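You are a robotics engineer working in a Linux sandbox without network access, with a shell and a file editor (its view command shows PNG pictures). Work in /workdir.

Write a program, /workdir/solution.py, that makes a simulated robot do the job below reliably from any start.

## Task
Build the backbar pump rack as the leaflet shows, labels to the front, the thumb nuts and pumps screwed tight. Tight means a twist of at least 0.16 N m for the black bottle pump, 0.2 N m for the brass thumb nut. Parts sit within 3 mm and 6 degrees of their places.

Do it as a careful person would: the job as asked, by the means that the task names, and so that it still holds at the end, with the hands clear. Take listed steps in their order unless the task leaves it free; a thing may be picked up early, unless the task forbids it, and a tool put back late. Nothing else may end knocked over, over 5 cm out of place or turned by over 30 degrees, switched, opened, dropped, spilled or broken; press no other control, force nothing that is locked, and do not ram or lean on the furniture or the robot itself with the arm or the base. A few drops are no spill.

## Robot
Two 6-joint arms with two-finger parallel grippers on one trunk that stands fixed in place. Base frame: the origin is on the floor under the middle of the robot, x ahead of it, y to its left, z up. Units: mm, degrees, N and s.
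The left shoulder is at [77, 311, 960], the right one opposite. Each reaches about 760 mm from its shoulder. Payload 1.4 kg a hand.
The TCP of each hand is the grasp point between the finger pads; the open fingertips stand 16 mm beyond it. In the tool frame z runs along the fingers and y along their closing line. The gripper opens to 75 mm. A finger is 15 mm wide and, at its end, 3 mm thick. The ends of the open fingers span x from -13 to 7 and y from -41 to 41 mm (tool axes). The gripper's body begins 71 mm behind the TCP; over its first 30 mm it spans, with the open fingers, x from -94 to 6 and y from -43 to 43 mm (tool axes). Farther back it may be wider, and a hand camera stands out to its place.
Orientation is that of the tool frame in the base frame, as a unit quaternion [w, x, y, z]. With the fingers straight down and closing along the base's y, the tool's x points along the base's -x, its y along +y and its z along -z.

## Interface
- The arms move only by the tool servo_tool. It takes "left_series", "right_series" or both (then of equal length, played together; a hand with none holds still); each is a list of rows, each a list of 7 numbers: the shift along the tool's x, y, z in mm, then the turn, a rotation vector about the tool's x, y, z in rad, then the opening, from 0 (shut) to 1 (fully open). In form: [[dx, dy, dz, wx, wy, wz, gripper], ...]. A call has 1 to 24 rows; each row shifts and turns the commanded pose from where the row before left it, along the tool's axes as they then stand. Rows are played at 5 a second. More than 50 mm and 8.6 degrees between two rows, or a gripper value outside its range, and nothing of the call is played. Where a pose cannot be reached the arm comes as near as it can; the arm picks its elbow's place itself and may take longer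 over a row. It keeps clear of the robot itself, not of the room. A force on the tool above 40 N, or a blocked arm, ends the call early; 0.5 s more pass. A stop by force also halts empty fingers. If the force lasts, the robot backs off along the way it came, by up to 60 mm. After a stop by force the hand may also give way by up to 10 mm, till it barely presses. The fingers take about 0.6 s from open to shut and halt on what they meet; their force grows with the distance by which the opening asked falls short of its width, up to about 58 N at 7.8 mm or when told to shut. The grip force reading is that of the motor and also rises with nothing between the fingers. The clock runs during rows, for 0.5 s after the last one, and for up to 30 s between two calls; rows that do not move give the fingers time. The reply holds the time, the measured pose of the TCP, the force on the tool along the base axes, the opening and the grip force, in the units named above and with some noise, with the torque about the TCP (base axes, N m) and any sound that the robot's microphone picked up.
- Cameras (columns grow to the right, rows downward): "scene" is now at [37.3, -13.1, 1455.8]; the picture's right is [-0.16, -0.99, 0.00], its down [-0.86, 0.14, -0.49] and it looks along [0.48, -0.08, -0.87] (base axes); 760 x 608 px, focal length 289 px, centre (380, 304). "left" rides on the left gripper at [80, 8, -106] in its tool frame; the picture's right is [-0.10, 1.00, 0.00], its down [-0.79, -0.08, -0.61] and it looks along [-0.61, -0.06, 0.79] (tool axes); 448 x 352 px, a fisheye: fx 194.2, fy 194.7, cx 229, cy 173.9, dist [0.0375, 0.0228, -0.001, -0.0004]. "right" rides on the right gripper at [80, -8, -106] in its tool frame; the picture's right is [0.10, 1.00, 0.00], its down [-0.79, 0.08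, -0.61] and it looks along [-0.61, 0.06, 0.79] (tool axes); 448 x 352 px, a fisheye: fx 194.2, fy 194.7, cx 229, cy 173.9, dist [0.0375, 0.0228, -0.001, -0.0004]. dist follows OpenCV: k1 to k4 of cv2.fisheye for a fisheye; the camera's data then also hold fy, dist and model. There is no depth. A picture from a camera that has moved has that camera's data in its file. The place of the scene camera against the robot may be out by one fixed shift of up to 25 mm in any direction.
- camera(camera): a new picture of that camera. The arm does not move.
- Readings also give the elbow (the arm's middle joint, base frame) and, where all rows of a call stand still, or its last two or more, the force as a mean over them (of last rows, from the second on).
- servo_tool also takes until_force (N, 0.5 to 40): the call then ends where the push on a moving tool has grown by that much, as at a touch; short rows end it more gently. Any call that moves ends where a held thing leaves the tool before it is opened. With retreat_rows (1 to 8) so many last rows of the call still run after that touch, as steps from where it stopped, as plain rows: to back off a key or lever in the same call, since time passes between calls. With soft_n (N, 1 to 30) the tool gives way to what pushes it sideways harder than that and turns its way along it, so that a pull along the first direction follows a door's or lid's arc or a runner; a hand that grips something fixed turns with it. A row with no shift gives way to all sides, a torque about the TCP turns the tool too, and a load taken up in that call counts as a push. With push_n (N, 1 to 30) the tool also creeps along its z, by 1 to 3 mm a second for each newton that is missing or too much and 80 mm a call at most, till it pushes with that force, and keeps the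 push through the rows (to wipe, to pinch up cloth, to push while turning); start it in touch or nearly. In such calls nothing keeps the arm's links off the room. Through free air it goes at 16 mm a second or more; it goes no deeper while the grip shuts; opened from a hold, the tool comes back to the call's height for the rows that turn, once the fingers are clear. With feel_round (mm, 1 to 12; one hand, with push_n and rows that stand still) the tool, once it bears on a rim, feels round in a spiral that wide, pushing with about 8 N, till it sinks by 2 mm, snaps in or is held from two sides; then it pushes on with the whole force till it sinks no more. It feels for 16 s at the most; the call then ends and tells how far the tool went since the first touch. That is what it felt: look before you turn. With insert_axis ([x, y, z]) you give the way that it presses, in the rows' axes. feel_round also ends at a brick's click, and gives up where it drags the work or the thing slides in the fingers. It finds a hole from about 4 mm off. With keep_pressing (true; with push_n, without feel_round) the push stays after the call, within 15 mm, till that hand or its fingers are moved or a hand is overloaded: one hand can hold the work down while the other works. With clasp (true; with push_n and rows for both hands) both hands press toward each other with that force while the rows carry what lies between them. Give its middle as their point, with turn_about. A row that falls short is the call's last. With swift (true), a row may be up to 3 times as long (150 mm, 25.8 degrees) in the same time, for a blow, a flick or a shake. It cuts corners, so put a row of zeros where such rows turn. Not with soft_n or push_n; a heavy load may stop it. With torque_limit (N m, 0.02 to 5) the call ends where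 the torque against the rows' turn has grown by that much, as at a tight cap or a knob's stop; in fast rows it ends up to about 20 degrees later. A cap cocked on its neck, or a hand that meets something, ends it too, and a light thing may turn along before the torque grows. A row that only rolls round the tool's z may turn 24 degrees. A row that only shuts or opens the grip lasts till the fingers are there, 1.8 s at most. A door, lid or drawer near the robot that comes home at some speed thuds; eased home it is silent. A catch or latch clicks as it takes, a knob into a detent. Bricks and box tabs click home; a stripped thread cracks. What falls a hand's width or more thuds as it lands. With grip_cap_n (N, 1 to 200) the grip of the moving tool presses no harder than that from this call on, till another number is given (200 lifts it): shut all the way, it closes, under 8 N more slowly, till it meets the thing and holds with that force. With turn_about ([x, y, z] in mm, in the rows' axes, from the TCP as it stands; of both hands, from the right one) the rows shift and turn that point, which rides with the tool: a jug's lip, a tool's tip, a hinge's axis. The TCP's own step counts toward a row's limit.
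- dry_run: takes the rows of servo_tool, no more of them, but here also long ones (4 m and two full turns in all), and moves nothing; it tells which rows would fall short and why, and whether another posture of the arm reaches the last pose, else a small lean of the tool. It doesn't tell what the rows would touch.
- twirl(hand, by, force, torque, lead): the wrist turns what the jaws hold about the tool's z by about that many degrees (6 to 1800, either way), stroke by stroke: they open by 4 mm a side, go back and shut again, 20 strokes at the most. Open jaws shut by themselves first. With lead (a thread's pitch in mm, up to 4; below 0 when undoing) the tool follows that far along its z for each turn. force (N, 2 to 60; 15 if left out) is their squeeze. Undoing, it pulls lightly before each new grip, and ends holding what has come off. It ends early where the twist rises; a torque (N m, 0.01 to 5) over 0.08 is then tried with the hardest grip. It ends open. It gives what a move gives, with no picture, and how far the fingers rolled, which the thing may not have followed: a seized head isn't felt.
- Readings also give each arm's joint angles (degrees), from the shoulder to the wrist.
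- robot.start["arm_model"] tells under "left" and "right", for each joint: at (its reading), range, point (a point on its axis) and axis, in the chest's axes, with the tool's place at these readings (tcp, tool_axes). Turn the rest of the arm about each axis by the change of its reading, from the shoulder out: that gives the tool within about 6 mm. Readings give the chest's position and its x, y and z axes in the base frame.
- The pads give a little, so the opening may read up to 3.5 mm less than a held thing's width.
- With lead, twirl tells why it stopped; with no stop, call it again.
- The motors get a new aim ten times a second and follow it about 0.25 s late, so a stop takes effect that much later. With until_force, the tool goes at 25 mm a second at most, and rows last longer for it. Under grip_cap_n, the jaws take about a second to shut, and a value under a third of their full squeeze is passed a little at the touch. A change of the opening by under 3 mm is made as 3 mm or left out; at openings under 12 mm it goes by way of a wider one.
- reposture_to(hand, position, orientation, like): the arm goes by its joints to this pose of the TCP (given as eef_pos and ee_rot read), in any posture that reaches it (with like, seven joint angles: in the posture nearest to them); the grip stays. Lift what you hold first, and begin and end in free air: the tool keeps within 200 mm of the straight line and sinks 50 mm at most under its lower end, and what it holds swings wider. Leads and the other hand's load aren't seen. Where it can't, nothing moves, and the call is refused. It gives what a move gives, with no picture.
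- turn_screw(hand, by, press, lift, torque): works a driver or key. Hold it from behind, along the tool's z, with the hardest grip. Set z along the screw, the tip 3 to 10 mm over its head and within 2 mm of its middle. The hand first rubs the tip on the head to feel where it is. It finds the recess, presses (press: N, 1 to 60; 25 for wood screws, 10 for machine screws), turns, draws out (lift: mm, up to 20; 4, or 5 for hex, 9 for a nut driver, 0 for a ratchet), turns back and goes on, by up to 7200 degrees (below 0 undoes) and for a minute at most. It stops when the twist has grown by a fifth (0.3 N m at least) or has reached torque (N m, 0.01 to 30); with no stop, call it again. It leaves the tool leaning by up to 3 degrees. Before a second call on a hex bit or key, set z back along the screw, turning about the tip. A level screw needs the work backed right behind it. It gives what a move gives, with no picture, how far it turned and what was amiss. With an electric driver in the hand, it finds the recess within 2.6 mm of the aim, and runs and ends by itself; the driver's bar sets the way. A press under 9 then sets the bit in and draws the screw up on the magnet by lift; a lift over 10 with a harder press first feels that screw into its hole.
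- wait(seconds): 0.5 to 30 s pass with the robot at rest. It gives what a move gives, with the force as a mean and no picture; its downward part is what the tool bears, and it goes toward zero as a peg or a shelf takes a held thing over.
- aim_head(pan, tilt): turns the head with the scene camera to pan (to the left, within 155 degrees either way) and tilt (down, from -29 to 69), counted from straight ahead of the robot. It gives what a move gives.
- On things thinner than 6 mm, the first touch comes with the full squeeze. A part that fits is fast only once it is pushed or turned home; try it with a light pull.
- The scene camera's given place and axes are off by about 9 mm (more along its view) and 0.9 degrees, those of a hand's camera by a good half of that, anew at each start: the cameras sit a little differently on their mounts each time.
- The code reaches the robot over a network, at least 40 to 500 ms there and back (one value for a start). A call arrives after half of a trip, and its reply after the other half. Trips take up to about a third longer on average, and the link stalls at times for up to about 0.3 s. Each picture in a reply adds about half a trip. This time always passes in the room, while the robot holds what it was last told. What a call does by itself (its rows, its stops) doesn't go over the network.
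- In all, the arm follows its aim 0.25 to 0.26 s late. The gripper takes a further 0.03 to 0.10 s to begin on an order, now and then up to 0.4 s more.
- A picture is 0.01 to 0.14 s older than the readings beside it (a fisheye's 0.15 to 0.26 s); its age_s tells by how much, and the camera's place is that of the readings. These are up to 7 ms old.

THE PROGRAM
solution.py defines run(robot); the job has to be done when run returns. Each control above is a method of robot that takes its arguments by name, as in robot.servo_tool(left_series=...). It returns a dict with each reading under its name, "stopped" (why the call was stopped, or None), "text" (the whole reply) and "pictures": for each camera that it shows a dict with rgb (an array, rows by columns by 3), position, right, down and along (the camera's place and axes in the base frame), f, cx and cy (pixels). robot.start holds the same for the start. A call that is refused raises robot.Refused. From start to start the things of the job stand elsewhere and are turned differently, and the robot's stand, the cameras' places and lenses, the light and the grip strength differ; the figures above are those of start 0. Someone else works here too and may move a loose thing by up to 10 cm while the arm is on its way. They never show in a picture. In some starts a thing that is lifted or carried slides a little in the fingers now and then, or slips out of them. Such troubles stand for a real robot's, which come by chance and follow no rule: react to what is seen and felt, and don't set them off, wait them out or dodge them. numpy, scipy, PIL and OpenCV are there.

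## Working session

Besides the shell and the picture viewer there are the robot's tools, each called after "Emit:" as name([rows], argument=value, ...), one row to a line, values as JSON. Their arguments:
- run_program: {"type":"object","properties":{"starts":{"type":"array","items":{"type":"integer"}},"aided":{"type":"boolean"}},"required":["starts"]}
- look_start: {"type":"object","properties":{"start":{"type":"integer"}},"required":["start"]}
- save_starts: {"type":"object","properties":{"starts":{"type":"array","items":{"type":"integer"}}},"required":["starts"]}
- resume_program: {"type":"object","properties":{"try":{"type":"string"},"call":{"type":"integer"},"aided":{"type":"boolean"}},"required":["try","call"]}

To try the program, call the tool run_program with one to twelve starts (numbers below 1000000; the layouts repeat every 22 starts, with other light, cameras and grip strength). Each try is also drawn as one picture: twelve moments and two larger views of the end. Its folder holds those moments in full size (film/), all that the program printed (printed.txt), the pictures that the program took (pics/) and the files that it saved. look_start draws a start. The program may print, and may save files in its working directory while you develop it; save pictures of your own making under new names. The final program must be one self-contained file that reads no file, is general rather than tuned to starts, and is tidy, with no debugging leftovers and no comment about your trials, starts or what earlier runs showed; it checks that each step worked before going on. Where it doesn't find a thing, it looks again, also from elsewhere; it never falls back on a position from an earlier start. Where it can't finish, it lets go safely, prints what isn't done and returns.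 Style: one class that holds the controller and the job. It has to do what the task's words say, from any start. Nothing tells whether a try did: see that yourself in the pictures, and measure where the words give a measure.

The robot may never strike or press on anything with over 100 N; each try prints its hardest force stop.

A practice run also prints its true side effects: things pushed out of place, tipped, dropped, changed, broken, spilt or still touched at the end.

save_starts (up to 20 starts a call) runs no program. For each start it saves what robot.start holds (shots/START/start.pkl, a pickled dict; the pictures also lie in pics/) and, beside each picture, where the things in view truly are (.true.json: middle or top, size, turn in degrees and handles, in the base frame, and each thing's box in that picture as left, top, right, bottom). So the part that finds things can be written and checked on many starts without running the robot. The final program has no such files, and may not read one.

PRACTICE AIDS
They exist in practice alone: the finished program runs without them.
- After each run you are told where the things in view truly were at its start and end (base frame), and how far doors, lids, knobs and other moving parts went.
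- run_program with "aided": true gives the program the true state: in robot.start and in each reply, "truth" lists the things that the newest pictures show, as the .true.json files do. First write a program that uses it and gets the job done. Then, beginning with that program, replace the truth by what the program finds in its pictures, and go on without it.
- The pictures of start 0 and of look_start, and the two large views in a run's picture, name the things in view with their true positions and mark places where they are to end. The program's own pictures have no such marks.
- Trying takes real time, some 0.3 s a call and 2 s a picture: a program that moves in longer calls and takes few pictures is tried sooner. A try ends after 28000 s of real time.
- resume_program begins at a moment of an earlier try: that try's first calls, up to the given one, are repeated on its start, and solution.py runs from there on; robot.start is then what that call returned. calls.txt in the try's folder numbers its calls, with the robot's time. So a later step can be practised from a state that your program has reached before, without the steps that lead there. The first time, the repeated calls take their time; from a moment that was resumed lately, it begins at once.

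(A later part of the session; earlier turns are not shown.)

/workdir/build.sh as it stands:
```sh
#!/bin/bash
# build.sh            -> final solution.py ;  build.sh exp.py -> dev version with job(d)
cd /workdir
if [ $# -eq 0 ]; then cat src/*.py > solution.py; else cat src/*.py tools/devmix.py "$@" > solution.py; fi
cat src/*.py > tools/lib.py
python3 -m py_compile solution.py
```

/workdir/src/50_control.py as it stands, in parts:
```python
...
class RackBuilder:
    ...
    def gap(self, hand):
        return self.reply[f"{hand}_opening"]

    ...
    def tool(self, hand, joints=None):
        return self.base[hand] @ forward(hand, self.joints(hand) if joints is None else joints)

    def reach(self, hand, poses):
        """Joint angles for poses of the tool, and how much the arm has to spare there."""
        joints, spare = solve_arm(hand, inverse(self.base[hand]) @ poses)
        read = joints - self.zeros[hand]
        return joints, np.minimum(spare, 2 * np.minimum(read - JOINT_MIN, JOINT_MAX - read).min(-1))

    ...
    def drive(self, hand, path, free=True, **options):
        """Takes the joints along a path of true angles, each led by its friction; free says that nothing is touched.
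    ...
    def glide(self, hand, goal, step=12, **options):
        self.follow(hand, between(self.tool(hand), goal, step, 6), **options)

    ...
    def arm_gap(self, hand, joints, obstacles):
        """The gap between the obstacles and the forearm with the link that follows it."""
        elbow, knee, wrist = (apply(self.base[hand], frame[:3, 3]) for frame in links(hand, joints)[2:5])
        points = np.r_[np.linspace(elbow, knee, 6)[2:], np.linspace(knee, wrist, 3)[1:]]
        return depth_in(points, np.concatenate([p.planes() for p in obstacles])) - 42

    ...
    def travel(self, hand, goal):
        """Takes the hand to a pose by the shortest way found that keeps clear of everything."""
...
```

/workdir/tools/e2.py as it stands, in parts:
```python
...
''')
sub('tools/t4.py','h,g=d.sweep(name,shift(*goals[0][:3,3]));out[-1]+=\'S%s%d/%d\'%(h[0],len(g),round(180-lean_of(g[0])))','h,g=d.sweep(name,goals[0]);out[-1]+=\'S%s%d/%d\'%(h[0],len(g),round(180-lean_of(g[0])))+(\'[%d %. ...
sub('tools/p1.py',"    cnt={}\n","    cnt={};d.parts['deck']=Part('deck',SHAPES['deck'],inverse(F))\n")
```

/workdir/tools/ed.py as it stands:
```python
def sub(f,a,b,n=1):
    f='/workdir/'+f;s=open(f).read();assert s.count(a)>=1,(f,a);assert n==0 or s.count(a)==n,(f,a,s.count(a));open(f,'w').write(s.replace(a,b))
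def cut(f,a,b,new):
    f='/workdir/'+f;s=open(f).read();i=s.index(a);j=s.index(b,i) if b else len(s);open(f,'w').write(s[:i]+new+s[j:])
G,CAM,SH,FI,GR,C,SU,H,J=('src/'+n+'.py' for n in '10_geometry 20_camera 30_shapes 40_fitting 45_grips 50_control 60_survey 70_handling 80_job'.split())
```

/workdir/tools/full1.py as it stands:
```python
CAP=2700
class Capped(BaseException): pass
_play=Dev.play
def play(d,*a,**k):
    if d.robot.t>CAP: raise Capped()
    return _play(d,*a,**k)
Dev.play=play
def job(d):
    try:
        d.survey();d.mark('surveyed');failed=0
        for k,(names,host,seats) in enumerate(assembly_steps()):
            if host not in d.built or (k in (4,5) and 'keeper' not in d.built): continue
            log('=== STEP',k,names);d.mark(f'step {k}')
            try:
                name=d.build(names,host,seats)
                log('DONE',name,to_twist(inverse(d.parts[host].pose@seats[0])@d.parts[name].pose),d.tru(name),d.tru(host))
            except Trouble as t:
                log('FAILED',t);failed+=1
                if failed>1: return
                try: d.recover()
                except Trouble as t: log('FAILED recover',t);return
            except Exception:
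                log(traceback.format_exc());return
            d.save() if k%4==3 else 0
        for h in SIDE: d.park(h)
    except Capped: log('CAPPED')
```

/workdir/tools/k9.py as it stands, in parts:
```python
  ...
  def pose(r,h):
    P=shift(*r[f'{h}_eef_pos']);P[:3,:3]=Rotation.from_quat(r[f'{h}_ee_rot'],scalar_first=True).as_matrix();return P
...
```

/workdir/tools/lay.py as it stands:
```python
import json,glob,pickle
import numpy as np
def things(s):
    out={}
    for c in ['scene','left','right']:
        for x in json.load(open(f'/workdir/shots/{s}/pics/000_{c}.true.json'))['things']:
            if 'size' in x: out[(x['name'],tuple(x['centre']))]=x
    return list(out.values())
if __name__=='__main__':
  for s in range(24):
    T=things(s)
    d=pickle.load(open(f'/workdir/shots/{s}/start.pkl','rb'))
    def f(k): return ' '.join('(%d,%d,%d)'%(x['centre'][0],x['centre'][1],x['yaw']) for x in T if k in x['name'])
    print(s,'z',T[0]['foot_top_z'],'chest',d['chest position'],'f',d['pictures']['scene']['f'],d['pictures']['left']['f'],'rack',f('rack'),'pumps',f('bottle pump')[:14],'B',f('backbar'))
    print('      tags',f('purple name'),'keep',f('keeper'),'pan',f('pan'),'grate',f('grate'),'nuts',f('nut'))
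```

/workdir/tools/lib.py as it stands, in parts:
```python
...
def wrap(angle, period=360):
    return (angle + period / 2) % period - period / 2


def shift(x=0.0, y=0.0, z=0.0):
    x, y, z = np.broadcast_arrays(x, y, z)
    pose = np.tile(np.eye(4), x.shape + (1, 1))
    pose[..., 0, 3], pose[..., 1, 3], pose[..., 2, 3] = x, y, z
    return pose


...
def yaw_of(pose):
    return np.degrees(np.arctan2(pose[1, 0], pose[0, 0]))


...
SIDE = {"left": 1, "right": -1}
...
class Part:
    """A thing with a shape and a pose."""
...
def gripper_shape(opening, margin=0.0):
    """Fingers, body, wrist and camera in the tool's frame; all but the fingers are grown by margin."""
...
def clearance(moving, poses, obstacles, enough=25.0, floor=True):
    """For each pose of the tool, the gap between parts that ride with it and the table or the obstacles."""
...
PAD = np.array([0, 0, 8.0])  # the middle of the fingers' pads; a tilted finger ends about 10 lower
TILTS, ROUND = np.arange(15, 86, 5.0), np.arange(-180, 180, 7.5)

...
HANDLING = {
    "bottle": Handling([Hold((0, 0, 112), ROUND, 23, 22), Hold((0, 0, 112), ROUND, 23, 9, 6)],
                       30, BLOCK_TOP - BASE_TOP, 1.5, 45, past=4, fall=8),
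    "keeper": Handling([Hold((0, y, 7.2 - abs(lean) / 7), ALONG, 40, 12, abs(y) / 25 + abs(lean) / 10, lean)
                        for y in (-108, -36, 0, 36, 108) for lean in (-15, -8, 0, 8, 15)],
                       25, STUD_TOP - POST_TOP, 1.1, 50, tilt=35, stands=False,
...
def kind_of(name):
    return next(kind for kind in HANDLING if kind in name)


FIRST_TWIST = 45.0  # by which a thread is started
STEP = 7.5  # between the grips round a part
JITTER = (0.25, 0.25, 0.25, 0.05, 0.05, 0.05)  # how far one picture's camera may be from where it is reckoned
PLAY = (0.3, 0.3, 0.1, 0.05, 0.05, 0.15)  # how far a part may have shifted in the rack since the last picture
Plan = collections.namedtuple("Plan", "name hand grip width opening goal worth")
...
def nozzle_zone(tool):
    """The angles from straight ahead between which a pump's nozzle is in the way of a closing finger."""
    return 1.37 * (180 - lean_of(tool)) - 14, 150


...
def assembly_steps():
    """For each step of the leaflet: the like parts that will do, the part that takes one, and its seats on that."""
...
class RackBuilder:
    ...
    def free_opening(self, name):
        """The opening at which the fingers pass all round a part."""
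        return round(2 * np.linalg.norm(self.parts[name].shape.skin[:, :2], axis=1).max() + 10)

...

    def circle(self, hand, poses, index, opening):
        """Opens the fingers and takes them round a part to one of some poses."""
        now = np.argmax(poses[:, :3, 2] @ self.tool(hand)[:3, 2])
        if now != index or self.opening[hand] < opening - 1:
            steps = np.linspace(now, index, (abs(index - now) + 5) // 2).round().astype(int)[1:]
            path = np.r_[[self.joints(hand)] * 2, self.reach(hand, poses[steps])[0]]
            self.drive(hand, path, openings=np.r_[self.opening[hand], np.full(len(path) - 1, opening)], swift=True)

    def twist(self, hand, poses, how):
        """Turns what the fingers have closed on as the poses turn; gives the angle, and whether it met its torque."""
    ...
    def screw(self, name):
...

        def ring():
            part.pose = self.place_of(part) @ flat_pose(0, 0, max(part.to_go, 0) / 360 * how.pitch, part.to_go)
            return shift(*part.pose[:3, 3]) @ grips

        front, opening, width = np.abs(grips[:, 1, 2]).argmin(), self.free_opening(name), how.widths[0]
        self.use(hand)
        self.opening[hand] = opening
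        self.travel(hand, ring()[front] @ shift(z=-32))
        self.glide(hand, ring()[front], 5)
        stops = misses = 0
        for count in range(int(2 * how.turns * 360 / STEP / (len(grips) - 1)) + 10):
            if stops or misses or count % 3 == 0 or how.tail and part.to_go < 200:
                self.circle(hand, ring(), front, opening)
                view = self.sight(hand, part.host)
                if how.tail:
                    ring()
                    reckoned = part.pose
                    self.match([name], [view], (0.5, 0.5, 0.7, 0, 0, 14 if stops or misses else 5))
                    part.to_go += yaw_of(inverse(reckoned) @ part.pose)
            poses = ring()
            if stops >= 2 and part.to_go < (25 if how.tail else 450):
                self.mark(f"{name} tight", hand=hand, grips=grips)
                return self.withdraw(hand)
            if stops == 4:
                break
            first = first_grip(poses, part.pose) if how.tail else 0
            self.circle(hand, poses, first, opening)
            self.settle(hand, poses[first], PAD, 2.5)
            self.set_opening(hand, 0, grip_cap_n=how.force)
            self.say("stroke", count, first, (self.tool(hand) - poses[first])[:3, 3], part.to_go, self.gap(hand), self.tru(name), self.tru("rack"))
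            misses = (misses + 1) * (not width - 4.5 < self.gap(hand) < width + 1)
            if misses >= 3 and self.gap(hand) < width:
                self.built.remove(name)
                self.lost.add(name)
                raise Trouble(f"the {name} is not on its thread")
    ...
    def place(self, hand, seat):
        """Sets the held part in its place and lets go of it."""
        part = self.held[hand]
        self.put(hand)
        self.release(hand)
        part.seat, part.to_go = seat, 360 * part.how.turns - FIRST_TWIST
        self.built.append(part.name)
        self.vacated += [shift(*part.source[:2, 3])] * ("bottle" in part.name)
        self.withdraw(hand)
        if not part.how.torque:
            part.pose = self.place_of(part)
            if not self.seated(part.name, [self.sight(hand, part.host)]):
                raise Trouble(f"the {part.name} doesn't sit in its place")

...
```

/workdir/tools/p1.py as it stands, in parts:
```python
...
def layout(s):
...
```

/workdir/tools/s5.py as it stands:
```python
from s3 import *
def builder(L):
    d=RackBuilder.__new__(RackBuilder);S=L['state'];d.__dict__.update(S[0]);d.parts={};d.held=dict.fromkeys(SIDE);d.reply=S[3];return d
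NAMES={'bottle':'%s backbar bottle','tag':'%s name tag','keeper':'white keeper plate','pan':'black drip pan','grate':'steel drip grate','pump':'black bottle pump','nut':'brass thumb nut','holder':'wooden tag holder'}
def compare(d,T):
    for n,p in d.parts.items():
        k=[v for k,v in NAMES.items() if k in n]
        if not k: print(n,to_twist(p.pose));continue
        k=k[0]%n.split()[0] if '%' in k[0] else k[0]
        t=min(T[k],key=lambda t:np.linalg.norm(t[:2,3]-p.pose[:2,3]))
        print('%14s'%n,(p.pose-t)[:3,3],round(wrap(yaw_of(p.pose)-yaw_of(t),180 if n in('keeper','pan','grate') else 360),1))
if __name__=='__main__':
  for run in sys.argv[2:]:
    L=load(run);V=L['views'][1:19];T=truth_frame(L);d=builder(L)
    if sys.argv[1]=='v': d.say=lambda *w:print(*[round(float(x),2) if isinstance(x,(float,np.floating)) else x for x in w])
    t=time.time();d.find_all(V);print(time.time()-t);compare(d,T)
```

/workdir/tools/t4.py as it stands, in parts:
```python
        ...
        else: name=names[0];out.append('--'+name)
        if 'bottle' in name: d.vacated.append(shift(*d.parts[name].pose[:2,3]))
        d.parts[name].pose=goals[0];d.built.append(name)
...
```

```bash
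cd /workdir && cat tools/p1.py; grep -n "def sweep" -A32 old/src034/70_handling.py; cat /tmp/t4.txt | awk '{print $1,$2,$9,$10,$11,$12,$13,$14,$15,$16,$17,$18,$19,$20,$21,$22,$23}' | sort -n | cut -c1-260
```

```text
from s5 import *
from lay import things
def layout(s):
    T=things(s);P=sorted([t for t in T if 'bottle pump' in t['name']],key=lambda t:t['centre'][0])
    F=flat_pose(*P[1]['centre'][:2],740,P[0]['yaw']+90)@shift(15.5+5.6,-283.5)
    d=RackBuilder.__new__(RackBuilder);d.base={h:inverse(F) for h in SIDE};d.zeros={h:np.zeros(6) for h in SIDE};d.held=dict.fromkeys(SIDE)
    d.parts={'rack':Part('rack',SHAPES['rack'],np.eye(4)),'leaflet':Part('leaflet',SHAPES['leaflet'],shift(135)),'stand':Part('stand',SHAPES['stand'],shift(-12.5,283.5))}
    cnt={};d.parts['deck']=Part('deck',SHAPES['deck'],inverse(F))
    for t in T:
        p=inverse(F)@flat_pose(*t['centre'][:2],740,t['yaw']+90);n=t['name'];w=n.split()
        if 'backbar' in n: k,z=w[0]+' bottle',0
        elif 'name tag' in n: k,z=w[0]+' tag',5
        elif 'keeper' in n: k,z='keeper',14
        elif 'pump' in n and 'bottle' in n: k,z='pump',103;p=p@shift(5.6)
        elif w[-1] in('pan','grate','nut','holder'): k,z=w[-1],0
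        else: continue
        name=k
        if k in('pump','nut'): cnt[k]=cnt.get(k,0)+1;name=f'{k} {cnt[k]}'
        d.parts[name]=Part(name,SHAPES[k],p@shift(z=z))
    d.parts['rest']=Part('rest',SHAPES['rest'],d.parts['keeper'].pose@shift(z=-14))
    return d,F
def steps():
    two=lambda *p:[shift(*p),shift(*p)@turn(2,180)]
    ys=(72,0,-72)
    return ([(f'{c} bottle',two(42,y,BASE_TOP)) for c,y in zip(COLOURS,ys)]+[('keeper',two(42,0,POST_TOP))]
      +[(f'nut {k+1}',list(shift(42,y,POST_TOP+PLATE)@turn(2,np.arange(0,360,30)))) for k,y in enumerate((123,-123))]
      +[(f'pump {k+1}',list(shift(42,y,115)@turn(2,np.arange(0,360,30)))) for k,y in enumerate(ys)]
      +[('pan',two(PAN_X,0,BASE_TOP)),('grate',two(PAN_X,0,BASE_TOP+2))]+[(f'{c} tag',[shift(SLOT_X,y,BASE_TOP)]) for c,y in zip(COLOURS,ys)])
if __name__=='__main__':
  for s in map(int,sys.argv[1:]):
    d,F=layout(s);out=[];t=time.time()
    for name,goals in steps():
        if name not in d.parts: out.append('?');continue
        try:
            h,g,w,goal=d.plan(name,goals);P=goal@g
            out.append('%s%d/%d(%d,%d)'%(h[0],round(np.degrees(np.arctan2(P[1,2],P[0,2]))),round(180-lean_of(P)),d.report[1],d.report[2])+('y%d'%P[1,3] if name in('keeper','pan') else '')+('w%d'%w if name in ('pan','green tag') else ''))
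        except Trouble: out.append('--'+name);goal=goals[0]
        d.parts[name].pose=goal
    print(s,int(F[0,3]),' '.join(out),round(time.time()-t),flush=True)
293:    def sweep(self, name, seat):
294-        """The hand and the grips, from first to last, of the widest clockwise stroke round a seat."""
295-        how, others = HANDLING[kind_of(name)], self.others(name)
296-        gripper = Part("gripper", gripper_shape(self.free_opening(name), 3), np.eye(4))
297-        best, top = None, 2.5
298-        for hand, row in itertools.product(SIDE, range(2, len(TILTS))):
299-            poses = seat @ how.grips[row::len(TILTS)][::-1]
300-            joints, spare = self.reach(hand, np.stack([poses, shift(z=15) @ poses], 1))
301-            good = (spare.min(1) > 6) & (np.abs(joints[:, 0, 4] - 90) < 68)
302-            if good.sum() > top:
303-                good[good] = clearance([gripper], shift(z=3) @ poses[good], others) > 2.5
304-                good[good] = [self.arm_gap(hand, q, others) > 3 for q in joints[good, 0]]
305-                runs = ndimage.label(good)[0]
306-                run = np.flatnonzero(good & (runs == np.argmax(np.bincount(runs, good))))
307-                run = run[max(len(run) - 19, 0) // 2:][:19]
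308-                worth = len(run) - 3 * np.exp(-spare[run, 0].min(initial=99) / 30) - row / 10
309-                if worth > top:
310-                    best, top = (hand, inverse(seat) @ poses[run]), worth
311-        if best is None:
312-            raise Trouble(f"no room to turn the {name}")
313-        return best
314-
315-    def twist(self, hand, path, how):
316-        """Grips and turns along a path; tells whether the twist has reached the part's torque."""
317-        path = self.reach(hand, path)[0]
318-        try:
319-            self.drive(hand, np.r_[[self.joints(hand)], path], free=False, openings=0, grip_cap_n=how.force, torque_limit=how.torque)
320-        except Stopped as stop:
321-            if "torque" in str(stop):
322-                return True
323-            if "left the tool" not in str(stop):
324-                raise
325-        self.say("turned", (self.tool(hand) - self.tool(hand, path[-1]))[:3, 3], self.trailing(hand), self.reply[f"{hand}_wrist_torque"], self.reply[f"{hand}_ft_force"], self.gap(hand))
0 575 l0/45(5,8,40)Sl12/75[54] r38/45(7,8,70)Sr17/60[32] l-15/70(3,8,47)Sl8/70[31 -2.1 7] l-7/60(5,8,54)Sl12/75[46 2.8 11] l-7/50(5,8,58)Sl8/75[42 -1.2 7] r90/45(0,3,60)y-5 r0 L0w2 r38/50(7,9,73)
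1 475 r60/45(5,8,41)Sl19/40[40] r75/35(6,8,58)Sr19/40[61] l-30/50(4,7,43)Sl9/65[30 -2.0 8] l0/45(5,9,46)Sl17/50[18 3.3 16] l-7/40(7,8,64)Sl12/65[13 1.0 11] r90/35(1,3,74)y-4 r0 L0w2 r23/45(7,10,58)
2 525 l-8/50(2,8,21)Sl19/40[13] r53/40(7,8,77)Sr19/65[30] l-7/55(5,9,49)Sl9/65[46 -2.0 8] l0/50(7,9,61)Sl12/75[46 2.8 11] l0/40(7,8,77)Sl10/65[33 -1.0 9] r90/40(1,3,73)y-5 r0 L0w2 r22/45(7,10,55)
3 525 l15/45(2,8,19)Sl19/40[13] r53/40(7,8,73)Sr19/65[30] l-7/55(5,9,49)Sl9/65[46 -2.0 8] l0/50(7,9,61)Sl12/75[46 2.8 11] l0/40(7,8,77)Sl10/65[33 -1.0 9] r90/40(1,3,73)y-5 r0 L0w2 r23/45(7,10,55)
4 525 l0/45(2,8,19)Sl19/40[20] r45/40(7,8,71)Sr18/65[37] l-7/55(6,9,54)Sl9/65[55 -2.0 8] l0/50(7,9,71)Sl12/75[56 2.8 11] l0/40(8,8,90)Sl10/65[23 -1.0 9] r90/40(1,3,59)y-5 r0 L0w2 r22/45(6,9,46)
5 575 RELAY-68,200:l0/50(7,8,76)Sl12/75[54] r38/45(7,8,71)Sr17/60[32] l-15/70(3,8,47)Sl8/70[31 -2.1 7] l-7/60(5,8,54)Sl12/75[46 2.8 11] l-7/50(5,8,58)Sl8/75[42 -1.2 7] r90/45(0,3,60)y-5 r0 L0w2 r38/50(6,9,54)
6 525 l22/45(4,8,26)Sl19/40[20] r45/40(7,8,71)Sr18/65[37] l-7/55(6,9,54)Sl9/65[55 -2.0 8] l0/50(7,9,71)Sl12/75[56 2.8 11] l0/40(8,8,90)Sl10/65[23 -1.0 9] r90/40(1,3,59)y-5 r0 L0w2 r38/45(3,7,36)
7 575 l0/45(4,8,32)Sl14/50[32] r45/50(7,8,64)Sr16/75[40] l0/65(5,9,56)Sl9/65[55 -2.0 8] l0/55(7,9,75)Sl12/75[63 2.8 11] l7/50(7,8,86)Sl7/75[40 -2.2 6] r90/50(0,2,37)y-6 r0 L0w2 r0/50(6,10,45)
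8 525 l-8/50(4,8,29)Sl19/40[13] r53/40(7,8,77)Sr19/65[30] l-7/55(5,9,49)Sl9/65[46 -2.0 8] l0/50(7,9,61)Sl12/75[46 2.8 11] l0/40(7,8,77)Sl10/65[33 -1.0 9] r90/40(1,3,73)y-5 r0 L0w2 r0/45(7,10,48)
9 525 r53/50(6,8,49)Sl14/40[21] r22/35(7,8,83)Sr19/60[46] l-15/70(1,8,30)Sl8/70[33 -2.1 7] l-22/60(4,8,50)Sl12/75[31 2.8 11] l-7/50(6,8,58)Sl9/75[41 -0.2 8] r90/35(2,3,92)y-4 r0 L0w2 r30/45(8,9,82)
10 525 r60/50(6,8,57)Sl14/40[21] r30/35(7,8,78)Sr19/60[46] l-15/70(1,8,30)Sl8/70[33 -2.1 7] l-22/60(4,8,50)Sl12/75[31 2.8 11] l-7/50(6,8,58)Sl9/75[41 -0.2 8] r90/35(2,3,92)y-4 r0 L0w2 r22/45(8,10,78)
11 525 l15/45(5,8,42)Sl19/40[13] r37/40(8,8,82)Sr19/65[30] l-7/55(5,9,49)Sl9/65[46 -2.0 8] l0/50(7,9,61)Sl12/75[46 2.8 11] l0/40(7,8,77)Sl10/65[33 -1.0 9] r90/40(1,3,73)y-5 r0 L0w2 r45/50(6,8,65)
12 475 l15/45(4,8,32)Sl19/30[57] r68/35(7,8,72)Sr19/55[43] l0/45(6,9,51)Sr12/65[13 1.0 11] l-7/40(7,8,70)Sl18/50[13 4.3 17] l0/35(8,9,86)Sl11/65[22 0.0 10] r90/40(1,3,56)y-5 r0 L0w2 r7/45(5,10,32)
13 525 l7/45(3,8,22)Sl19/40[13] r37/40(7,8,83)Sr19/65[30] l-7/55(5,9,49)Sl9/65[46 -2.0 8] l0/50(7,9,61)Sl12/75[46 2.8 11] l0/40(7,8,77)Sl10/65[33 -1.0 9] r90/40(1,3,73)y-5 r0 L0w2 r15/45(7,10,53)
14 525 l7/50(3,8,20)Sl19/40[13] r45/40(7,8,76)Sr19/65[30] l-7/55(5,9,49)Sl9/65[46 -2.0 8] l0/50(7,9,61)Sl12/75[46 2.8 11] l0/40(7,8,77)Sl10/65[33 -1.0 9] r90/40(1,3,73)y-5 r0 L0w2 r30/45(7,9,58)
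15 475 l0/50(4,8,29)Sl19/30[57] r67/35(7,8,73)Sr19/55[43] l0/45(6,9,51)Sr12/65[13 1.0 11] l-7/40(7,8,70)Sl18/50[13 4.3 17] l0/35(8,9,86)Sl11/65[22 0.0 10] r90/40(1,3,56)y-5 r0 L0w2 r30/45(5,9,40)
16 475 l8/50(2,8,24)Sl19/30[57] r60/35(7,8,72)Sr19/55[43] l0/45(6,9,51)Sr12/65[13 1.0 11] l-7/40(7,8,70)Sl18/50[13 4.3 17] l0/35(8,9,86)Sl11/65[22 0.0 10] r90/40(1,3,56)y-5 r0 L0w2 r23/45(6,10,37)
17 525 r60/50(5,8,34)Sl17/40[19] r38/35(7,8,76)Sr19/60[45] l-22/60(4,7,45)Sl9/65[38 -2.0 8] l0/55(6,9,50)Sl12/75[38 2.8 11] l-7/50(7,8,68)Sl10/65[36 -1.0 9] r90/35(2,3,80)y-4 r0 L0w2 r30/45(7,9,69)
18 487 r52/35(6,8,57)Sr18/50[30] --nut 2Sr19/25[66] r30/55(6,8,84)Sr11/65[35 0.0 1] r30/60(5,8,78)Sr19/35[60 2.5 9] r30/65(1,7,55)Sr15/35[13 -1.5 3] r90/35(2,3,81)y-4 r0 L0w2
19 525 l38/45(5,8,40)Sl19/40[38] r52/45(6,8,66)Sr17/70[43] l0/45(7,9,68)Sr9/75[45 -0.2 8] l0/50(8,9,82)Sl12/75[58 2.8 11] l0/35(8,9,88)Sl9/65[46 -2.0 8] r90/45(0,3,45)y-5 r0 L0w2 r52/50(5,7,49)
20 525 l15/45(5,8,40)Sl19/40[38] r52/45(7,8,64)Sr17/70[43] l0/45(7,9,68)Sr9/75[45 -0.2 8] l0/50(8,9,82)Sl12/75[58 2.8 11] l0/35(8,9,88)Sl9/65[46 -2.0 8] r90/50(0,2,58)y-6 r0 L0w2 r52/50(5,7,49)
21 525 r60/50(6,8,57)Sl14/40[21] r38/35(7,8,87)Sr19/60[46] l-15/70(1,8,30)Sl8/70[33 -2.1 7] l-22/60(4,8,50)Sl12/75[31 2.8 11] l-7/50(6,8,58)Sl9/75[41 -0.2 8] r90/35(2,3,92)y-4 r0 L0w2 r22/45(8,10,78)
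```

```bash
cd /workdir && ls runs | tail -20; grep -h "sweep\|tight" runs/034_start*/log.txt | cut -c1-150 | head -80
```

```text
031_start5
032_start0
032_start1
032_start2
032_start3
032_start5
032_start7
033_start13
034_start0
034_start1
034_start10
034_start12
034_start13
034_start16
034_start18
034_start2
034_start21
034_start4
034_start7
034_start9
555 926 sweep left 12 30.0 75.0
615 1042 sweep left 13 37.5 55.0
MARK nut 1 tight call 684
211 393 sweep left 19 45.0 35.0
MARK nut 1 tight call 268
317 674 sweep right 19 82.5 25.0
MARK nut 2 tight call 371
468 1039 sweep right 16 105.0 25.0
MARK pump 1 tight call 544
680 1443 sweep right 19 97.5 40.0
MARK pump 2 tight call 732
807 1716 sweep left 14 -7.5 50.0
587 1079 sweep left 15 22.5 40.0
648 1219 sweep left 15 22.5 40.0
MARK nut 1 tight call 706
768 1508 sweep right 19 82.5 45.0
MARK nut 2 tight call 818
848 1745 sweep right 12 90.0 50.0
MARK pump 3 tight call 970
1009 2060 sweep right 19 90.0 45.0
1064 2179 sweep right 19 90.0 45.0
1120 2294 sweep right 18 90.0 40.0
1164 2386 sweep right 18 90.0 40.0
1215 2489 sweep right 18 90.0 40.0
250 419 sweep left 19 52.5 25.0
MARK nut 1 tight call 327
397 760 sweep right 19 97.5 50.0
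MARK nut 2 tight call 447
480 984 sweep right 19 105.0 65.0
528 1072 sweep right 19 105.0 65.0
609 1249 sweep left 19 37.5 45.0
658 1343 sweep left 19 37.5 45.0
708 1440 sweep left 19 37.5 40.0
762 1546 sweep left 19 37.5 35.0
651 1062 sweep left 18 45.0 40.0
MARK nut 1 tight call 701
734 1276 sweep right 19 90.0 60.0
MARK nut 2 tight call 788
828 1523 sweep right 12 90.0 65.0
903 1664 sweep right 12 90.0 65.0
971 1788 sweep right 13 90.0 70.0
1024 1886 sweep right 13 90.0 65.0
MARK pump 3 tight call 1042
842 1420 sweep left 19 52.5 25.0
944 1685 sweep left 19 52.5 25.0
MARK nut 1 tight call 990
211 401 sweep left 19 52.5 40.0
MARK nut 1 tight call 260
352 741 sweep right 19 90.0 60.0
MARK nut 2 tight call 416
476 1065 sweep right 14 75.0 30.0
549 1206 sweep right 19 97.5 65.0
606 1322 sweep right 18 90.0 50.0
MARK pump 3 tight call 634
671 1465 sweep left 16 22.5 50.0
MARK pump 2 tight call 727
783 1686 sweep left 13 0.0 65.0
892 1905 sweep left 13 0.0 65.0
938 2004 sweep left 13 0.0 65.0
984 2098 sweep left 13 0.0 65.0
1030 2192 sweep left 13 0.0 65.0
319 609 sweep left 16 30.0 40.0
MARK nut 1 tight call 389
224 370 sweep left 19 60.0 40.0
MARK nut 1 tight call 296
332 680 sweep right 18 90.0 60.0
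MARK nut 2 tight call 397
455 984 sweep left 15 22.5 45.0
MARK pump 3 tight call 549
606 1260 sweep left 18 37.5 40.0
656 1346 sweep left 18 37.5 40.0
731 1488 sweep left 18 37.5 40.0
MARK pump 1 tight call 752
810 1631 sweep left 14 7.5 40.0
893 1780 sweep left 14 7.5 50.0
1014 2000 sweep left 12 -7.5 55.0
1058 2094 sweep left 12 -7.5 55.0
1102 2186 sweep left 12 -7.5 55.0
500 805 sweep left 16 45.0 40.0
MARK nut 1 tight call 563
```

```bash
cd /workdir/tools && cat > t5.py <<'EOF'
from p1 import *
s=int(sys.argv[1]);K=int(sys.argv[2])
d,F=layout(s);d.mount={h:shift(80,0,-106) for h in SIDE};d.built=['rack'];d.tried=[];d.vacated=[]
for names,host,seats in assembly_steps()[:K+1]:
    name=[n for n in names if n not in d.built][0];d.parts[name].pose=d.parts[host].pose@seats[0];d.built.append(name)
print(F[:3,3],name)
place=d.parts[name].pose
how, others, axis = HANDLING[kind_of(name)], d.others(name), shift(*place[:3, 3])
gripper = Part("gripper", gripper_shape(d.free_opening(name), 3), np.eye(4))
print(d.free_opening(name))
for hand,row in itertools.product(SIDE,range(2,len(TILTS))):
    grips = how.grips[row::len(TILTS)][::-1];poses=axis@grips
    joints, spare = d.reach(hand, np.stack([poses, shift(z=12) @ poses], 1))
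    cl=clearance([gripper], shift(z=3) @ poses, others);ag=np.array([d.arm_gap(hand,q,others) for q in joints[:,0]])
    sp=spare.min(1)
    line=''.join('r' if sp[i]<3 else 'w' if abs(joints[i,0,4]-90)>68 else 'c' if cl[i]<2.5 else 'a' if ag[i]<3 else '.' if sp[i]<12 else '#' for i in range(len(poses)))
    print(hand[0],TILTS[row],line,'W %.1f'%(np.ptp(nozzle_zone(grips[0]))/STEP))
print('az',wrap(yaw_of(poses[0])+180),wrap(yaw_of(poses[1])+180))
EOF
python3 t5.py 2 6; python3 t5.py 2 8
```

```text
[525.1  14.5 740. ] pump 1
66
l 25.0 rrrrrrrrrrrrrrrrrrrrrrrrrrrrrrrrrrrrrrrrrrrrrrrr W 17.3
l 30.0 rrrrrrrrrrrrrrrrrrrrrrrrrrrrrrrrrrrrrrrrrrrrrrrr W 16.4
l 35.0 rrrrrrrrrrrrrrrrrrrrrrrrrrrrrrrrrrrrrrrrrrrrrrrr W 15.5
l 40.0 rrrrrrrrrrrrrrrrrrrrrrrr.######.rrrrrrrrrrrrrrrr W 14.6
l 45.0 rrrrrrrrrrrrrrrrrrrrrrrc#########.rrrrrrrrrrrrrr W 13.6
l 50.0 rrrrrrrrrrrrrrrrrrrrrrcc##########crrrrrrrrrrrrr W 12.7
l 55.0 rrrrrrrrrrrrrrrrrrrrrccc##########crrrrrrrrrrrrr W 11.8
l 60.0 rrrrrrrrrrrrrrrrrrrrrccc#########cccrrrrrrrrrrrr W 10.9
l 65.0 rrrrrrrrrrrrrrrrrrrr#ccc#########cccrrrrrrrrrrrr W 10.0
l 70.0 rrrrrrrrrrrrrrrrrrrrccccc########ccccrrrrrrrrrrr W 9.1
l 75.0 rrrrrrrrrrrrrrrrrrrrccccc#######ccccwrrrrrrrrrrr W 8.2
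l 80.0 rrrrrrrrrrrrrrrrrrrwwcccc###cc##ccccwrrrrrrrrrrr W 7.3
l 85.0 rrrrrrrrrrrrrrrrrrrwwccccc##cccccccwwrrrrrrrrrrr W 6.3
r 25.0 rrrrrrrrrrrrrrrr.....cccrrrrrrrrrrrrrrrrrrrrrrrr W 17.3
r 30.0 rrrrrrrrrrrrrr.######ccccc.rrrrrrrrrrrrrrrrrrrrr W 16.4
r 35.0 rrrrrrrrrrrr.########ccc###.rrrrrrrrrrrrrrrrrrrr W 15.5
r 40.0 rrrrrrrrrrrr#########ccc####rrrrrrrrrrrrrrrrrrrr W 14.6
r 45.0 rrrrrrrrrrr.#########ccc####.rrrrrrrrrrrrrrrrrrr W 13.6
r 50.0 rrrrrrrrrrr##########ccc#####rrrrrrrrrrrrrrrrrrr W 12.7
r 55.0 rrrrrrrrrrr##########ccc#####rrrrrrrrrrrrrrrrrrr W 11.8
r 60.0 rrrrrrrrrrr##########ccc#####rrrrrrrrrrrrrrrrrrr W 10.9
r 65.0 rrrrrrrrrrr##########ccc#####.rrrrrrrrrrrrrrrrrr W 10.0
r 70.0 rrrrrrrrrrr#########ccccc####wrrrrrrrrrrrrrrrrrr W 9.1
r 75.0 rrrrrrrrrrww########ccccc###wwrrrrrrrrrrrrrrrrrr W 8.2
r 80.0 rrrrrrrrrrwww######cccccc##wwwrrrrrrrrrrrrrrrrrr W 7.3
r 85.0 rrrrrrrrrrwww##ccccccccccc#wwwrrrrrrrrrrrrrrrrrr W 6.3
az 172.5 165.0
[525.1  14.5 740. ] pump 3
66
l 25.0 rrrrrrrrrrrrrrrrrrrrr.cccc#####..rrrrrrrrrrrrrrr W 17.3
l 30.0 rrrrrrrrrrrrrrrrrrr.#ccccc#######.rrrrrrrrrrrrrr W 16.4
l 35.0 rrrrrrrrrrrrrrrrrr.####ccc########.rrrrrrrrrrrrr W 15.5
l 40.0 rrrrrrrrrrrrrrrrrr#c###ccc#########rrrrrrrrrrrrr W 14.6
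l 45.0 rrrrrrrrrrrrrrrrrccc###ccc#########.rrrrrrrrrrrr W 13.6
l 50.0 rrrrrrrrrrrrrrrrrccc###ccc##########rrrrrrrrrrrr W 12.7
l 55.0 rrrrrrrrrrrrrrrrrcccc##ccc##########rrrrrrrrrrrr W 11.8
l 60.0 rrrrrrrrrrrrrrrrrcccc##ccc##########rrrrrrrrrrrr W 10.9
l 65.0 rrrrrrrrrrrrrrrrrcccc##ccc##########rrrrrrrrrrrr W 10.0
l 70.0 rrrrrrrrrrrrrrrrrwccc#ccccc########wrrrrrrrrrrrr W 9.1
l 75.0 rrrrrrrrrrrrrrrrrwwcc#ccccc#######wwrrrrrrrrrrrr W 8.2
l 80.0 rrrrrrrrrrrrrrrrrwwcc#cccccc######wwrrrrrrrrrrrr W 7.3
l 85.0 rrrrrrrrrrrrrrrrrwwwcccccccccccc#wwwrrrrrrrrrrrr W 6.3
r 25.0 rrrrrrrrrrrrrrrrrrrrrrrrrrrrrrrrrrrrrrrrrrrrrrrr W 17.3
r 30.0 rrrrrrrrrrrrrrrrrrrrrrrrrrrrrrrrrrrrrrrrrrrrrrrr W 16.4
r 35.0 rrrrrrrrrrrrrrrrrrrrrrrrrrrrrrrrrrrrrrrrrrrrrrrr W 15.5
r 40.0 rrrrrrrrrrrrrrrrr..crrrrrrrrrrrrrrrrrrrrrrrrrrrr W 14.6
r 45.0 rrrrrrrrrrrrrr.##ccc##.rrrrrrrrrrrrrrrrrrrrrrrrr W 13.6
r 50.0 rrrrrrrrrrrrrc##cccc###crrrrrrrrrrrrrrrrrrrrrrrr W 12.7
r 55.0 rrrrrrrrrrrrcc#cccccc##ccrrrrrrrrrrrrrrrrrrrrrrr W 11.8
r 60.0 rrrrrrrrrrrrccccccccc##cccrrrrrrrrrrrrrrrrrrrrrr W 10.9
r 65.0 rrrrrrrrrrrcccccccccc##cccrrrrrrrrrrrrrrrrrrrrrr W 10.0
r 70.0 rrrrrrrrrrrcccccccccc#ccccrrrrrrrrrrrrrrrrrrrrrr W 9.1
r 75.0 rrrrrrrrrrwcccccccccc#cccccrrrrrrrrrrrrrrrrrrrrr W 8.2
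r 80.0 rrrrrrrrrrwcccccccccc#ccccwrrrrrrrrrrrrrrrrrrrrr W 7.3
r 85.0 rrrrrrrrrrwcccccccccccccccwwrrrrrrrrrrrrrrrrrrrr W 6.3
az 172.5 165.0
```

```bash
cd /workdir/tools && cat > e3.py <<'EOF'
from ed import *
sub(GR,'STEP = 7.5  # between the grips round a part\n','STEP = 7.5  # between the grips round a part\nRAISED = shift(z=8)  # open fingers go round a part this much higher, over its neighbours\n')
sub(H,'''        gripper = Part("gripper", gripper_shape(self.free_opening(name), 3), np.eye(4))
        best, top = None, -np.inf
''','''        wide, narrow = (Part("gripper", gripper_shape(w, 3), np.eye(4)) for w in (self.free_opening(name), round(how.widths[0] + 12)))
        best, top = None, -np.inf
''')
sub(H,'''            good[good] = clearance([gripper], shift(z=3) @ poses[good], others) > 2.5
''','''            good[good] = clearance([wide], RAISED @ poses[good], others) > 2.5
            good[good] = clearance([narrow], shift(z=3) @ poses[good], others) > 2.5
''')
cut(H,'    def circle(','    def twist(','''    def circle(self, hand, poses, index, wide, narrow=None):
        """Opens the fingers and takes them round a part to one of some poses; with narrow they come down there to grip."""
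        now = np.argmax(poses[:, :3, 2] @ self.tool(hand)[:3, 2])
        steps = np.linspace(now, index, (abs(index - now) + 3) // 2).round().astype(int)
        rows = [(self.joints(hand), opening) for opening in (0, self.gap(hand) + 10) if self.opening[hand] == 0]
        rows += [(joints, wide) for joints in self.reach(hand, RAISED @ poses[steps])[0]]
        if narrow:
            rows += zip(self.reach(hand, shift(z=np.array([3, 0])) @ poses[index])[0], (wide, narrow))
        path, openings = zip(*rows)
        self.drive(hand, np.array(path), openings=openings, swift=True)

''')
sub(H,'''        self.travel(hand, ring()[front] @ shift(z=-32))
        self.glide(hand, ring()[front], 5)
''','''        self.travel(hand, RAISED @ ring()[front] @ shift(z=-32))
        self.glide(hand, RAISED @ ring()[front], 5)
''')
sub(H,'''                self.circle(hand, ring(), front, opening)
''','''                if count:
                    self.circle(hand, ring(), front, opening)
''')
sub(H,'self.circle(hand, poses, first, opening)','self.circle(hand, poses, first, opening, width + 12)')
EOF
python3 e3.py && cd .. && ./build.sh tools/full1.py && cd tools && (ORD='range(9)' python3 t4.py 2 0 1 9 | cut -d' ' -f1,2,9- & ORD='range(9)' python3 t4.py 7 12 18 19 | cut -d' ' -f1,2,9- ; wait)
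```

```text
2 525 l-8/50(2,8,21)Sl19/40[13] r53/40(7,8,77)Sr19/65[30] l-7/55(5,9,49)Sr18/70[40 7.9 9] l0/50(7,9,61)Sl12/80[45 3.7 11] l0/40(7,8,77)Sl15/65[33 4.0 14] 3
0 575 l0/45(5,8,40)Sl12/75[54] r38/45(7,8,70)Sr17/60[32] l-15/70(3,8,47)Sr16/75[43 6.8 9] l-7/60(5,8,54)Sl12/80[45 3.7 11] l-7/50(5,8,58)Sl14/75[42 4.8 13] 3
1 475 r60/45(5,8,41)Sl19/40[40] r75/35(6,8,58)Sr19/40[61] l-30/50(4,7,43)Sr19/50[62 5.3 10] l0/45(5,9,46)Sr19/45[28 4.4 9] l-7/40(7,8,64)Sl19/45[28 4.4 17] 3
9 525 r53/50(6,8,49)Sl14/40[21] r22/35(7,8,83)Sr19/60[46] l-15/70(1,8,30)Sr19/45[28 4.4 11] l-22/60(4,8,50)Sr17/45[26 2.4 9] l-7/50(6,8,58)Sl15/70[43 4.9 14] 3
7 575 l0/45(4,8,32)Sl14/50[32] r45/50(7,8,64)Sr16/75[40] l0/65(5,9,56)Sr15/80[42 6.7 7] l0/55(7,9,75)Sl12/80[62 3.7 11] l7/50(7,8,86)Sl13/75[40 3.8 12] 2
12 475 l15/45(4,8,32)Sl19/30[57] r68/35(7,8,72)Sr19/55[43] l0/45(6,9,51)Sr18/70[35 7.9 8] l-7/40(7,8,70)Sl19/45[33 4.4 17] l0/35(8,9,86)Sl19/45[54 4.4 15] 3
18 487 r52/35(6,8,57)Sr18/50[30] --nut 2Sr19/25[66] r30/55(6,8,84)Sr19/45[75 4.4 10] r30/60(5,8,78)Sr19/45[70 4.4 9] r30/65(1,7,55)Sr19/35[27 2.5 8] 17
19 525 l38/45(5,8,40)Sl19/40[38] r52/45(6,8,66)Sr17/70[43] l0/45(7,9,68)Sr16/70[36 5.9 7] l0/50(8,9,82)Sl18/45[24 3.4 15] l0/35(8,9,88)Sl19/45[22 4.4 14] 2
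```

Emit:
look_start(start=18)

```text
time_s: 0.0
left_eef_pos: [306.2, 303.7, 1002.2]
left_ee_rot: [0.004, 0.001, 1.0, 0.005]
left_ft_force: [-0.3, 0.9, -0.5]
left_wrist_torque: [0.02, -0.02, 0.01]
left_opening: 75.0
left_finger_force: 0.0
left_joint angles: [-0.4, 3.8, 0.0, 95.6, 80.3, 90.6, -0.5]
left_elbow: [96.9, 299.8, 1222.9]
right_eef_pos: [272.0, -286.4, 1002.5]
right_ee_rot: [0.004, -0.001, 1.0, 0.005]
right_ft_force: [0.5, -0.6, 0.1]
right_wrist_torque: [-0.05, 0.0, -0.01]
right_opening: 75.0
right_finger_force: 0.0
right_joint angles: [2.7, -3.8, 0.0, 103.1, 80.2, 89.5, 2.6]
right_elbow: [63.0, -300.0, 1223.0]
chest position: [-0.1, -0.0, 959.9]
chest axes: [[1.0, 0.0004, 0.0], [-0.0004, 1.0, 0.0], [0.0, 0.0, 1.0]]
head pan, tilt: [-41.2, 60.9]
pictures: runs/035_start18/pics/000_scene.png, runs/035_start18/pics/000_right.png, runs/035_start18/pics/000_left.png
```

View /workdir/runs/035_start18/pics/000_scene.png

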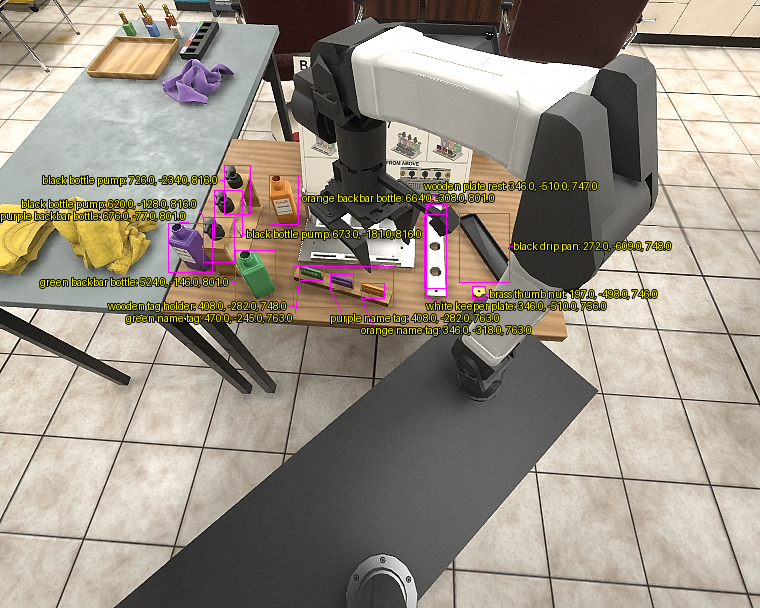

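```bash
cd /workdir/tools && cat > t6.py <<'EOF'
from p1 import *
d,F=layout(18);d.mount={h:shift(80,0,-106) for h in SIDE};d.built=['rack'];d.tried=[];d.vacated=[]
for n in('nut 1','nut 2'):print(n,(F@d.parts[n].pose)[:3,3])
print(F)
for names,host,seats in assembly_steps()[:4]:
    name=[n for n in names if n not in d.built][0];d.parts[name].pose=d.parts[host].pose@seats[0];d.built.append(name)
name=sys.argv[1];how=HANDLING['nut'];place=d.parts[name].pose;others=d.others(name);nodeck=d.others(name,'deck')
gripper = Part("gripper", gripper_shape(round(how.openings[0]), 2), np.eye(4))
for row in range(len(TILTS)):
    grips = how.grips[row::len(TILTS)];poses=place@grips
    joints, spare = d.reach('right', np.stack([poses, shift(z=15) @ poses@shift(z=-25),shift(z=25)@poses], 1))
    cl=np.minimum(clearance([gripper], shift(z=7) @ poses, others),clearance([gripper], shift(z=25) @ poses, others));c2=clearance([gripper],poses,nodeck)
    sp=spare.min(1)
    print(TILTS[row],''.join('r' if sp[i]<2 else 'c' if c2[i]<.5 else 'd' if cl[i]<1 else '#' for i in range(len(poses))))
print([round(np.degrees(np.arctan2((F@p)[1,2],(F@p)[0,2]))) for p in poses[::4]])
EOF
python3 t6.py 'nut 2'; python3 t6.py 'nut 1'
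```

```text
nut 1 [ 197. -498.  740.]
nut 2 [ 143. -480.  740.]
[[   0.71    0.71    0.    487.46]
 [  -0.71    0.71    0.   -396.38]
 [   0.      0.      1.    740.  ]
 [   0.      0.      0.      1.  ]]
15.0 rrrrrrrrrddddddddddddddddddddddddddddddrrrrrrrrr
20.0 rrrrrrrrrdddddddddddddddddddddddddddddrrrrrrrrrr
25.0 rrrrrrrrrrddddddddddddddddddddddddddddrrrrrrrrrr
30.0 rrrrrrrrrrrddddddddddddddddddddddddddrrrrrrrrrrr
35.0 rrrrrrrrrrrrdddddddddrrrrrrdddddddddrrrrrrrrrrrr
40.0 rrrrrrrrrrrrrddddddrrrrrrrrrrddddddrrrrrrrrrrrrr
45.0 rrrrrrrrrrrrrddddddrrrrrrrrrrdddddrrrrrrrrrrrrrr
50.0 rrrrrrrrrrrrrrdddddrrrrrrrrrrddddrrrrrrrrrrrrrrr
55.0 rrrrrrrrrrrrrrrcccrrrrrrrrrrrccccrrrrrrrrrrrrrrr
60.0 rrrrrrrrrrrrrrrrcccrrrrrrrrrrcccrrrrrrrrrrrrrrrr
65.0 rrrrrrrrrrrrrrrrrccrrrrrrrrrrcrrrrrrrrrrrrrrrrrr
70.0 rrrrrrrrrrrrrrrrrrcrrrrrrrrrrrrrrrrrrrrrrrrrrrrr
75.0 rrrrrrrrrrrrrrrrrrrrrrrrrrrrrrrrrrrrrrrrrrrrrrrr
80.0 rrrrrrrrrrrrrrrrrrrrrrrrrrrrrrrrrrrrrrrrrrrrrrrr
85.0 rrrrrrrrrrrrrrrrrrrrrrrrrrrrrrrrrrrrrrrrrrrrrrrr
[119, 149, 179, -151, -121, -91, -61, -31, -1, 29, 59, 89]
nut 1 [ 197. -498.  740.]
nut 2 [ 143. -480.  740.]
[[   0.71    0.71    0.    487.46]
 [  -0.71    0.71    0.   -396.38]
 [   0.      0.      1.    740.  ]
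 [   0.      0.      0.      1.  ]]
15.0 rrrrrrrrrr############ddddddddd#########rrrrrrrr
20.0 rrrrrrrrrr############ddddddddd#########rrrrrrrr
25.0 rrrrrrrrrrr##########dddddddddd########rrrrrrrrr
30.0 rrrrrrrrrrrr########dddddddddddd######rrrrrrrrrr
35.0 rrrrrrrrrrrr#######ddddddddddddd######rrrrrrrrrr
40.0 rrrrrrrrrrrrr######ddddddddddddd#####rrrrrrrrrrr
45.0 rrrrrrrrrrrrrr#####dddrrrrrrdddd####rrrrrrrrrrrr
50.0 rrrrrrrrrrrrrr#####ddrrrrrrrrddd###rrrrrrrrrrrrr
55.0 rrrrrrrrrrrrrrrccccccrrrrrrrrccccccrrrrrrrrrrrrr
60.0 rrrrrrrrrrrrrrrrccccrrrrrrrrrrccccrrrrrrrrrrrrrr
65.0 rrrrrrrrrrrrrrrrrcccrrrrrrrrrrcccrrrrrrrrrrrrrrr
70.0 rrrrrrrrrrrrrrrrrrccrrrrrrrrrrccrrrrrrrrrrrrrrrr
75.0 rrrrrrrrrrrrrrrrrrccrrrrrrrrrrccrrrrrrrrrrrrrrrr
80.0 rrrrrrrrrrrrrrrrrrrcrrrrrrrrrrcrrrrrrrrrrrrrrrrr
85.0 rrrrrrrrrrrrrrrrrrrrrrrrrrrrrrrrrrrrrrrrrrrrrrrr
[121, 151, -179, -149, -119, -89, -59, -29, 1, 31, 61, 91]
```

```bash
cd /workdir/tools && cat > e4.py <<'EOF'
from ed import *
sub(GR,'TILTS, ROUND = np.arange(15, 86, 5.0), np.arange(-180, 180, 7.5)','TILTS, ROUND = np.r_[-25, np.arange(15, 86, 5.0)], np.arange(-180, 180, 7.5)')
sub(H,'itertools.product(SIDE, range(2, len(TILTS)))','itertools.product(SIDE, np.flatnonzero(TILTS >= 25))')
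sub(J,'''self.vacated += [shift(*part.source[:2, 3])] * ("bottle" in part.name)''','''self.vacated += [shift(*part.source[:2, 3])] * part.how.stands''')
sub('tools/t4.py',"if 'bottle' in name: d.vacated","if how.stands: d.vacated")
EOF
python3 e4.py && cd .. && ./build.sh tools/full1.py && cd tools && (python3 t4.py 18 5 | cut -d' ' -f1- & python3 t4.py 0 15 | cut -d' ' -f1- ; wait)
```

```text
0 575 l-45/55(8,10,76) l-15/60(7,10,62) RELAY-23,0:r-15/50(8,10,65) r78/52(-5,6,27)y-42 r0 L15 l0/45(5,8,40)Sl12/75[54] r38/45(7,8,70)Sr17/60[32] l-15/70(3,8,47)Sr16/75[43 6.8 9] l-7/60(5,8,54)Sl12/80[45 3.7 11] l-7/50(5,8,58)Sl14/75[42 4.8 13] r90/45(0,3,60)y-5 r0 L0w2 r38/50(7,9,73) l0/30(7,9,48) r0/30(7,10,47) l0/45(5,9,34)w50 3
15 475 l0/35(8,10,87) l-68/40(9,10,89) l-38/50(8,10,63) r90/50(1,10,49)y-42 r0 L0 l0/50(4,8,29)Sl19/30[57] r67/35(7,8,73)Sr19/55[43] l0/45(6,9,51)Sr18/70[35 7.9 8] l-7/40(7,8,70)Sl19/45[33 4.4 17] l0/35(8,9,86)Sl19/45[54 4.4 15] r90/40(1,3,56)y-5 r0 L0w2 r30/45(5,9,40) l0/15(0,6,34) r0/20(4,8,36) l0/15(2,6,48)w50 5
18 487 r38/75(1,8,56) r30/50(9,10,81) r-23/40(9,10,107) r90/30(6,8,77)y-3 r0 L0 r52/35(6,8,57)Sr18/50[30] RELAY-151,202:r37/40(8,8,102)Sr19/25[66] r30/55(6,8,84)Sr19/45[75 4.4 10] r30/60(5,8,78)Sr19/45[70 4.4 9] r30/65(1,7,55)Sr19/35[27 2.5 8] r90/35(2,3,81)y-4 r0 L0w2 r-7/45(8,10,88) r0/30(8,9,102) r0/30(8,10,68) r0/30(8,9,81)w50 25
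5 575 l-8/50(7,10,60) l-8/65(4,9,31) r30/55(7,10,47) r78/52(-5,6,27)y-42 r0 L15 RELAY-68,200:l0/50(7,8,76)Sl12/75[54] r38/45(7,8,71)Sr17/60[32] l-15/70(3,8,47)Sr16/75[43 6.8 9] l-7/60(5,8,54)Sl12/80[45 3.7 11] l-7/50(5,8,58)Sl14/75[42 4.8 13] r90/45(0,3,60)y-5 r0 L0w2 r38/50(6,9,54) l0/30(7,9,45) r0/30(7,10,55) r0/30(6,9,37)w50 11
```

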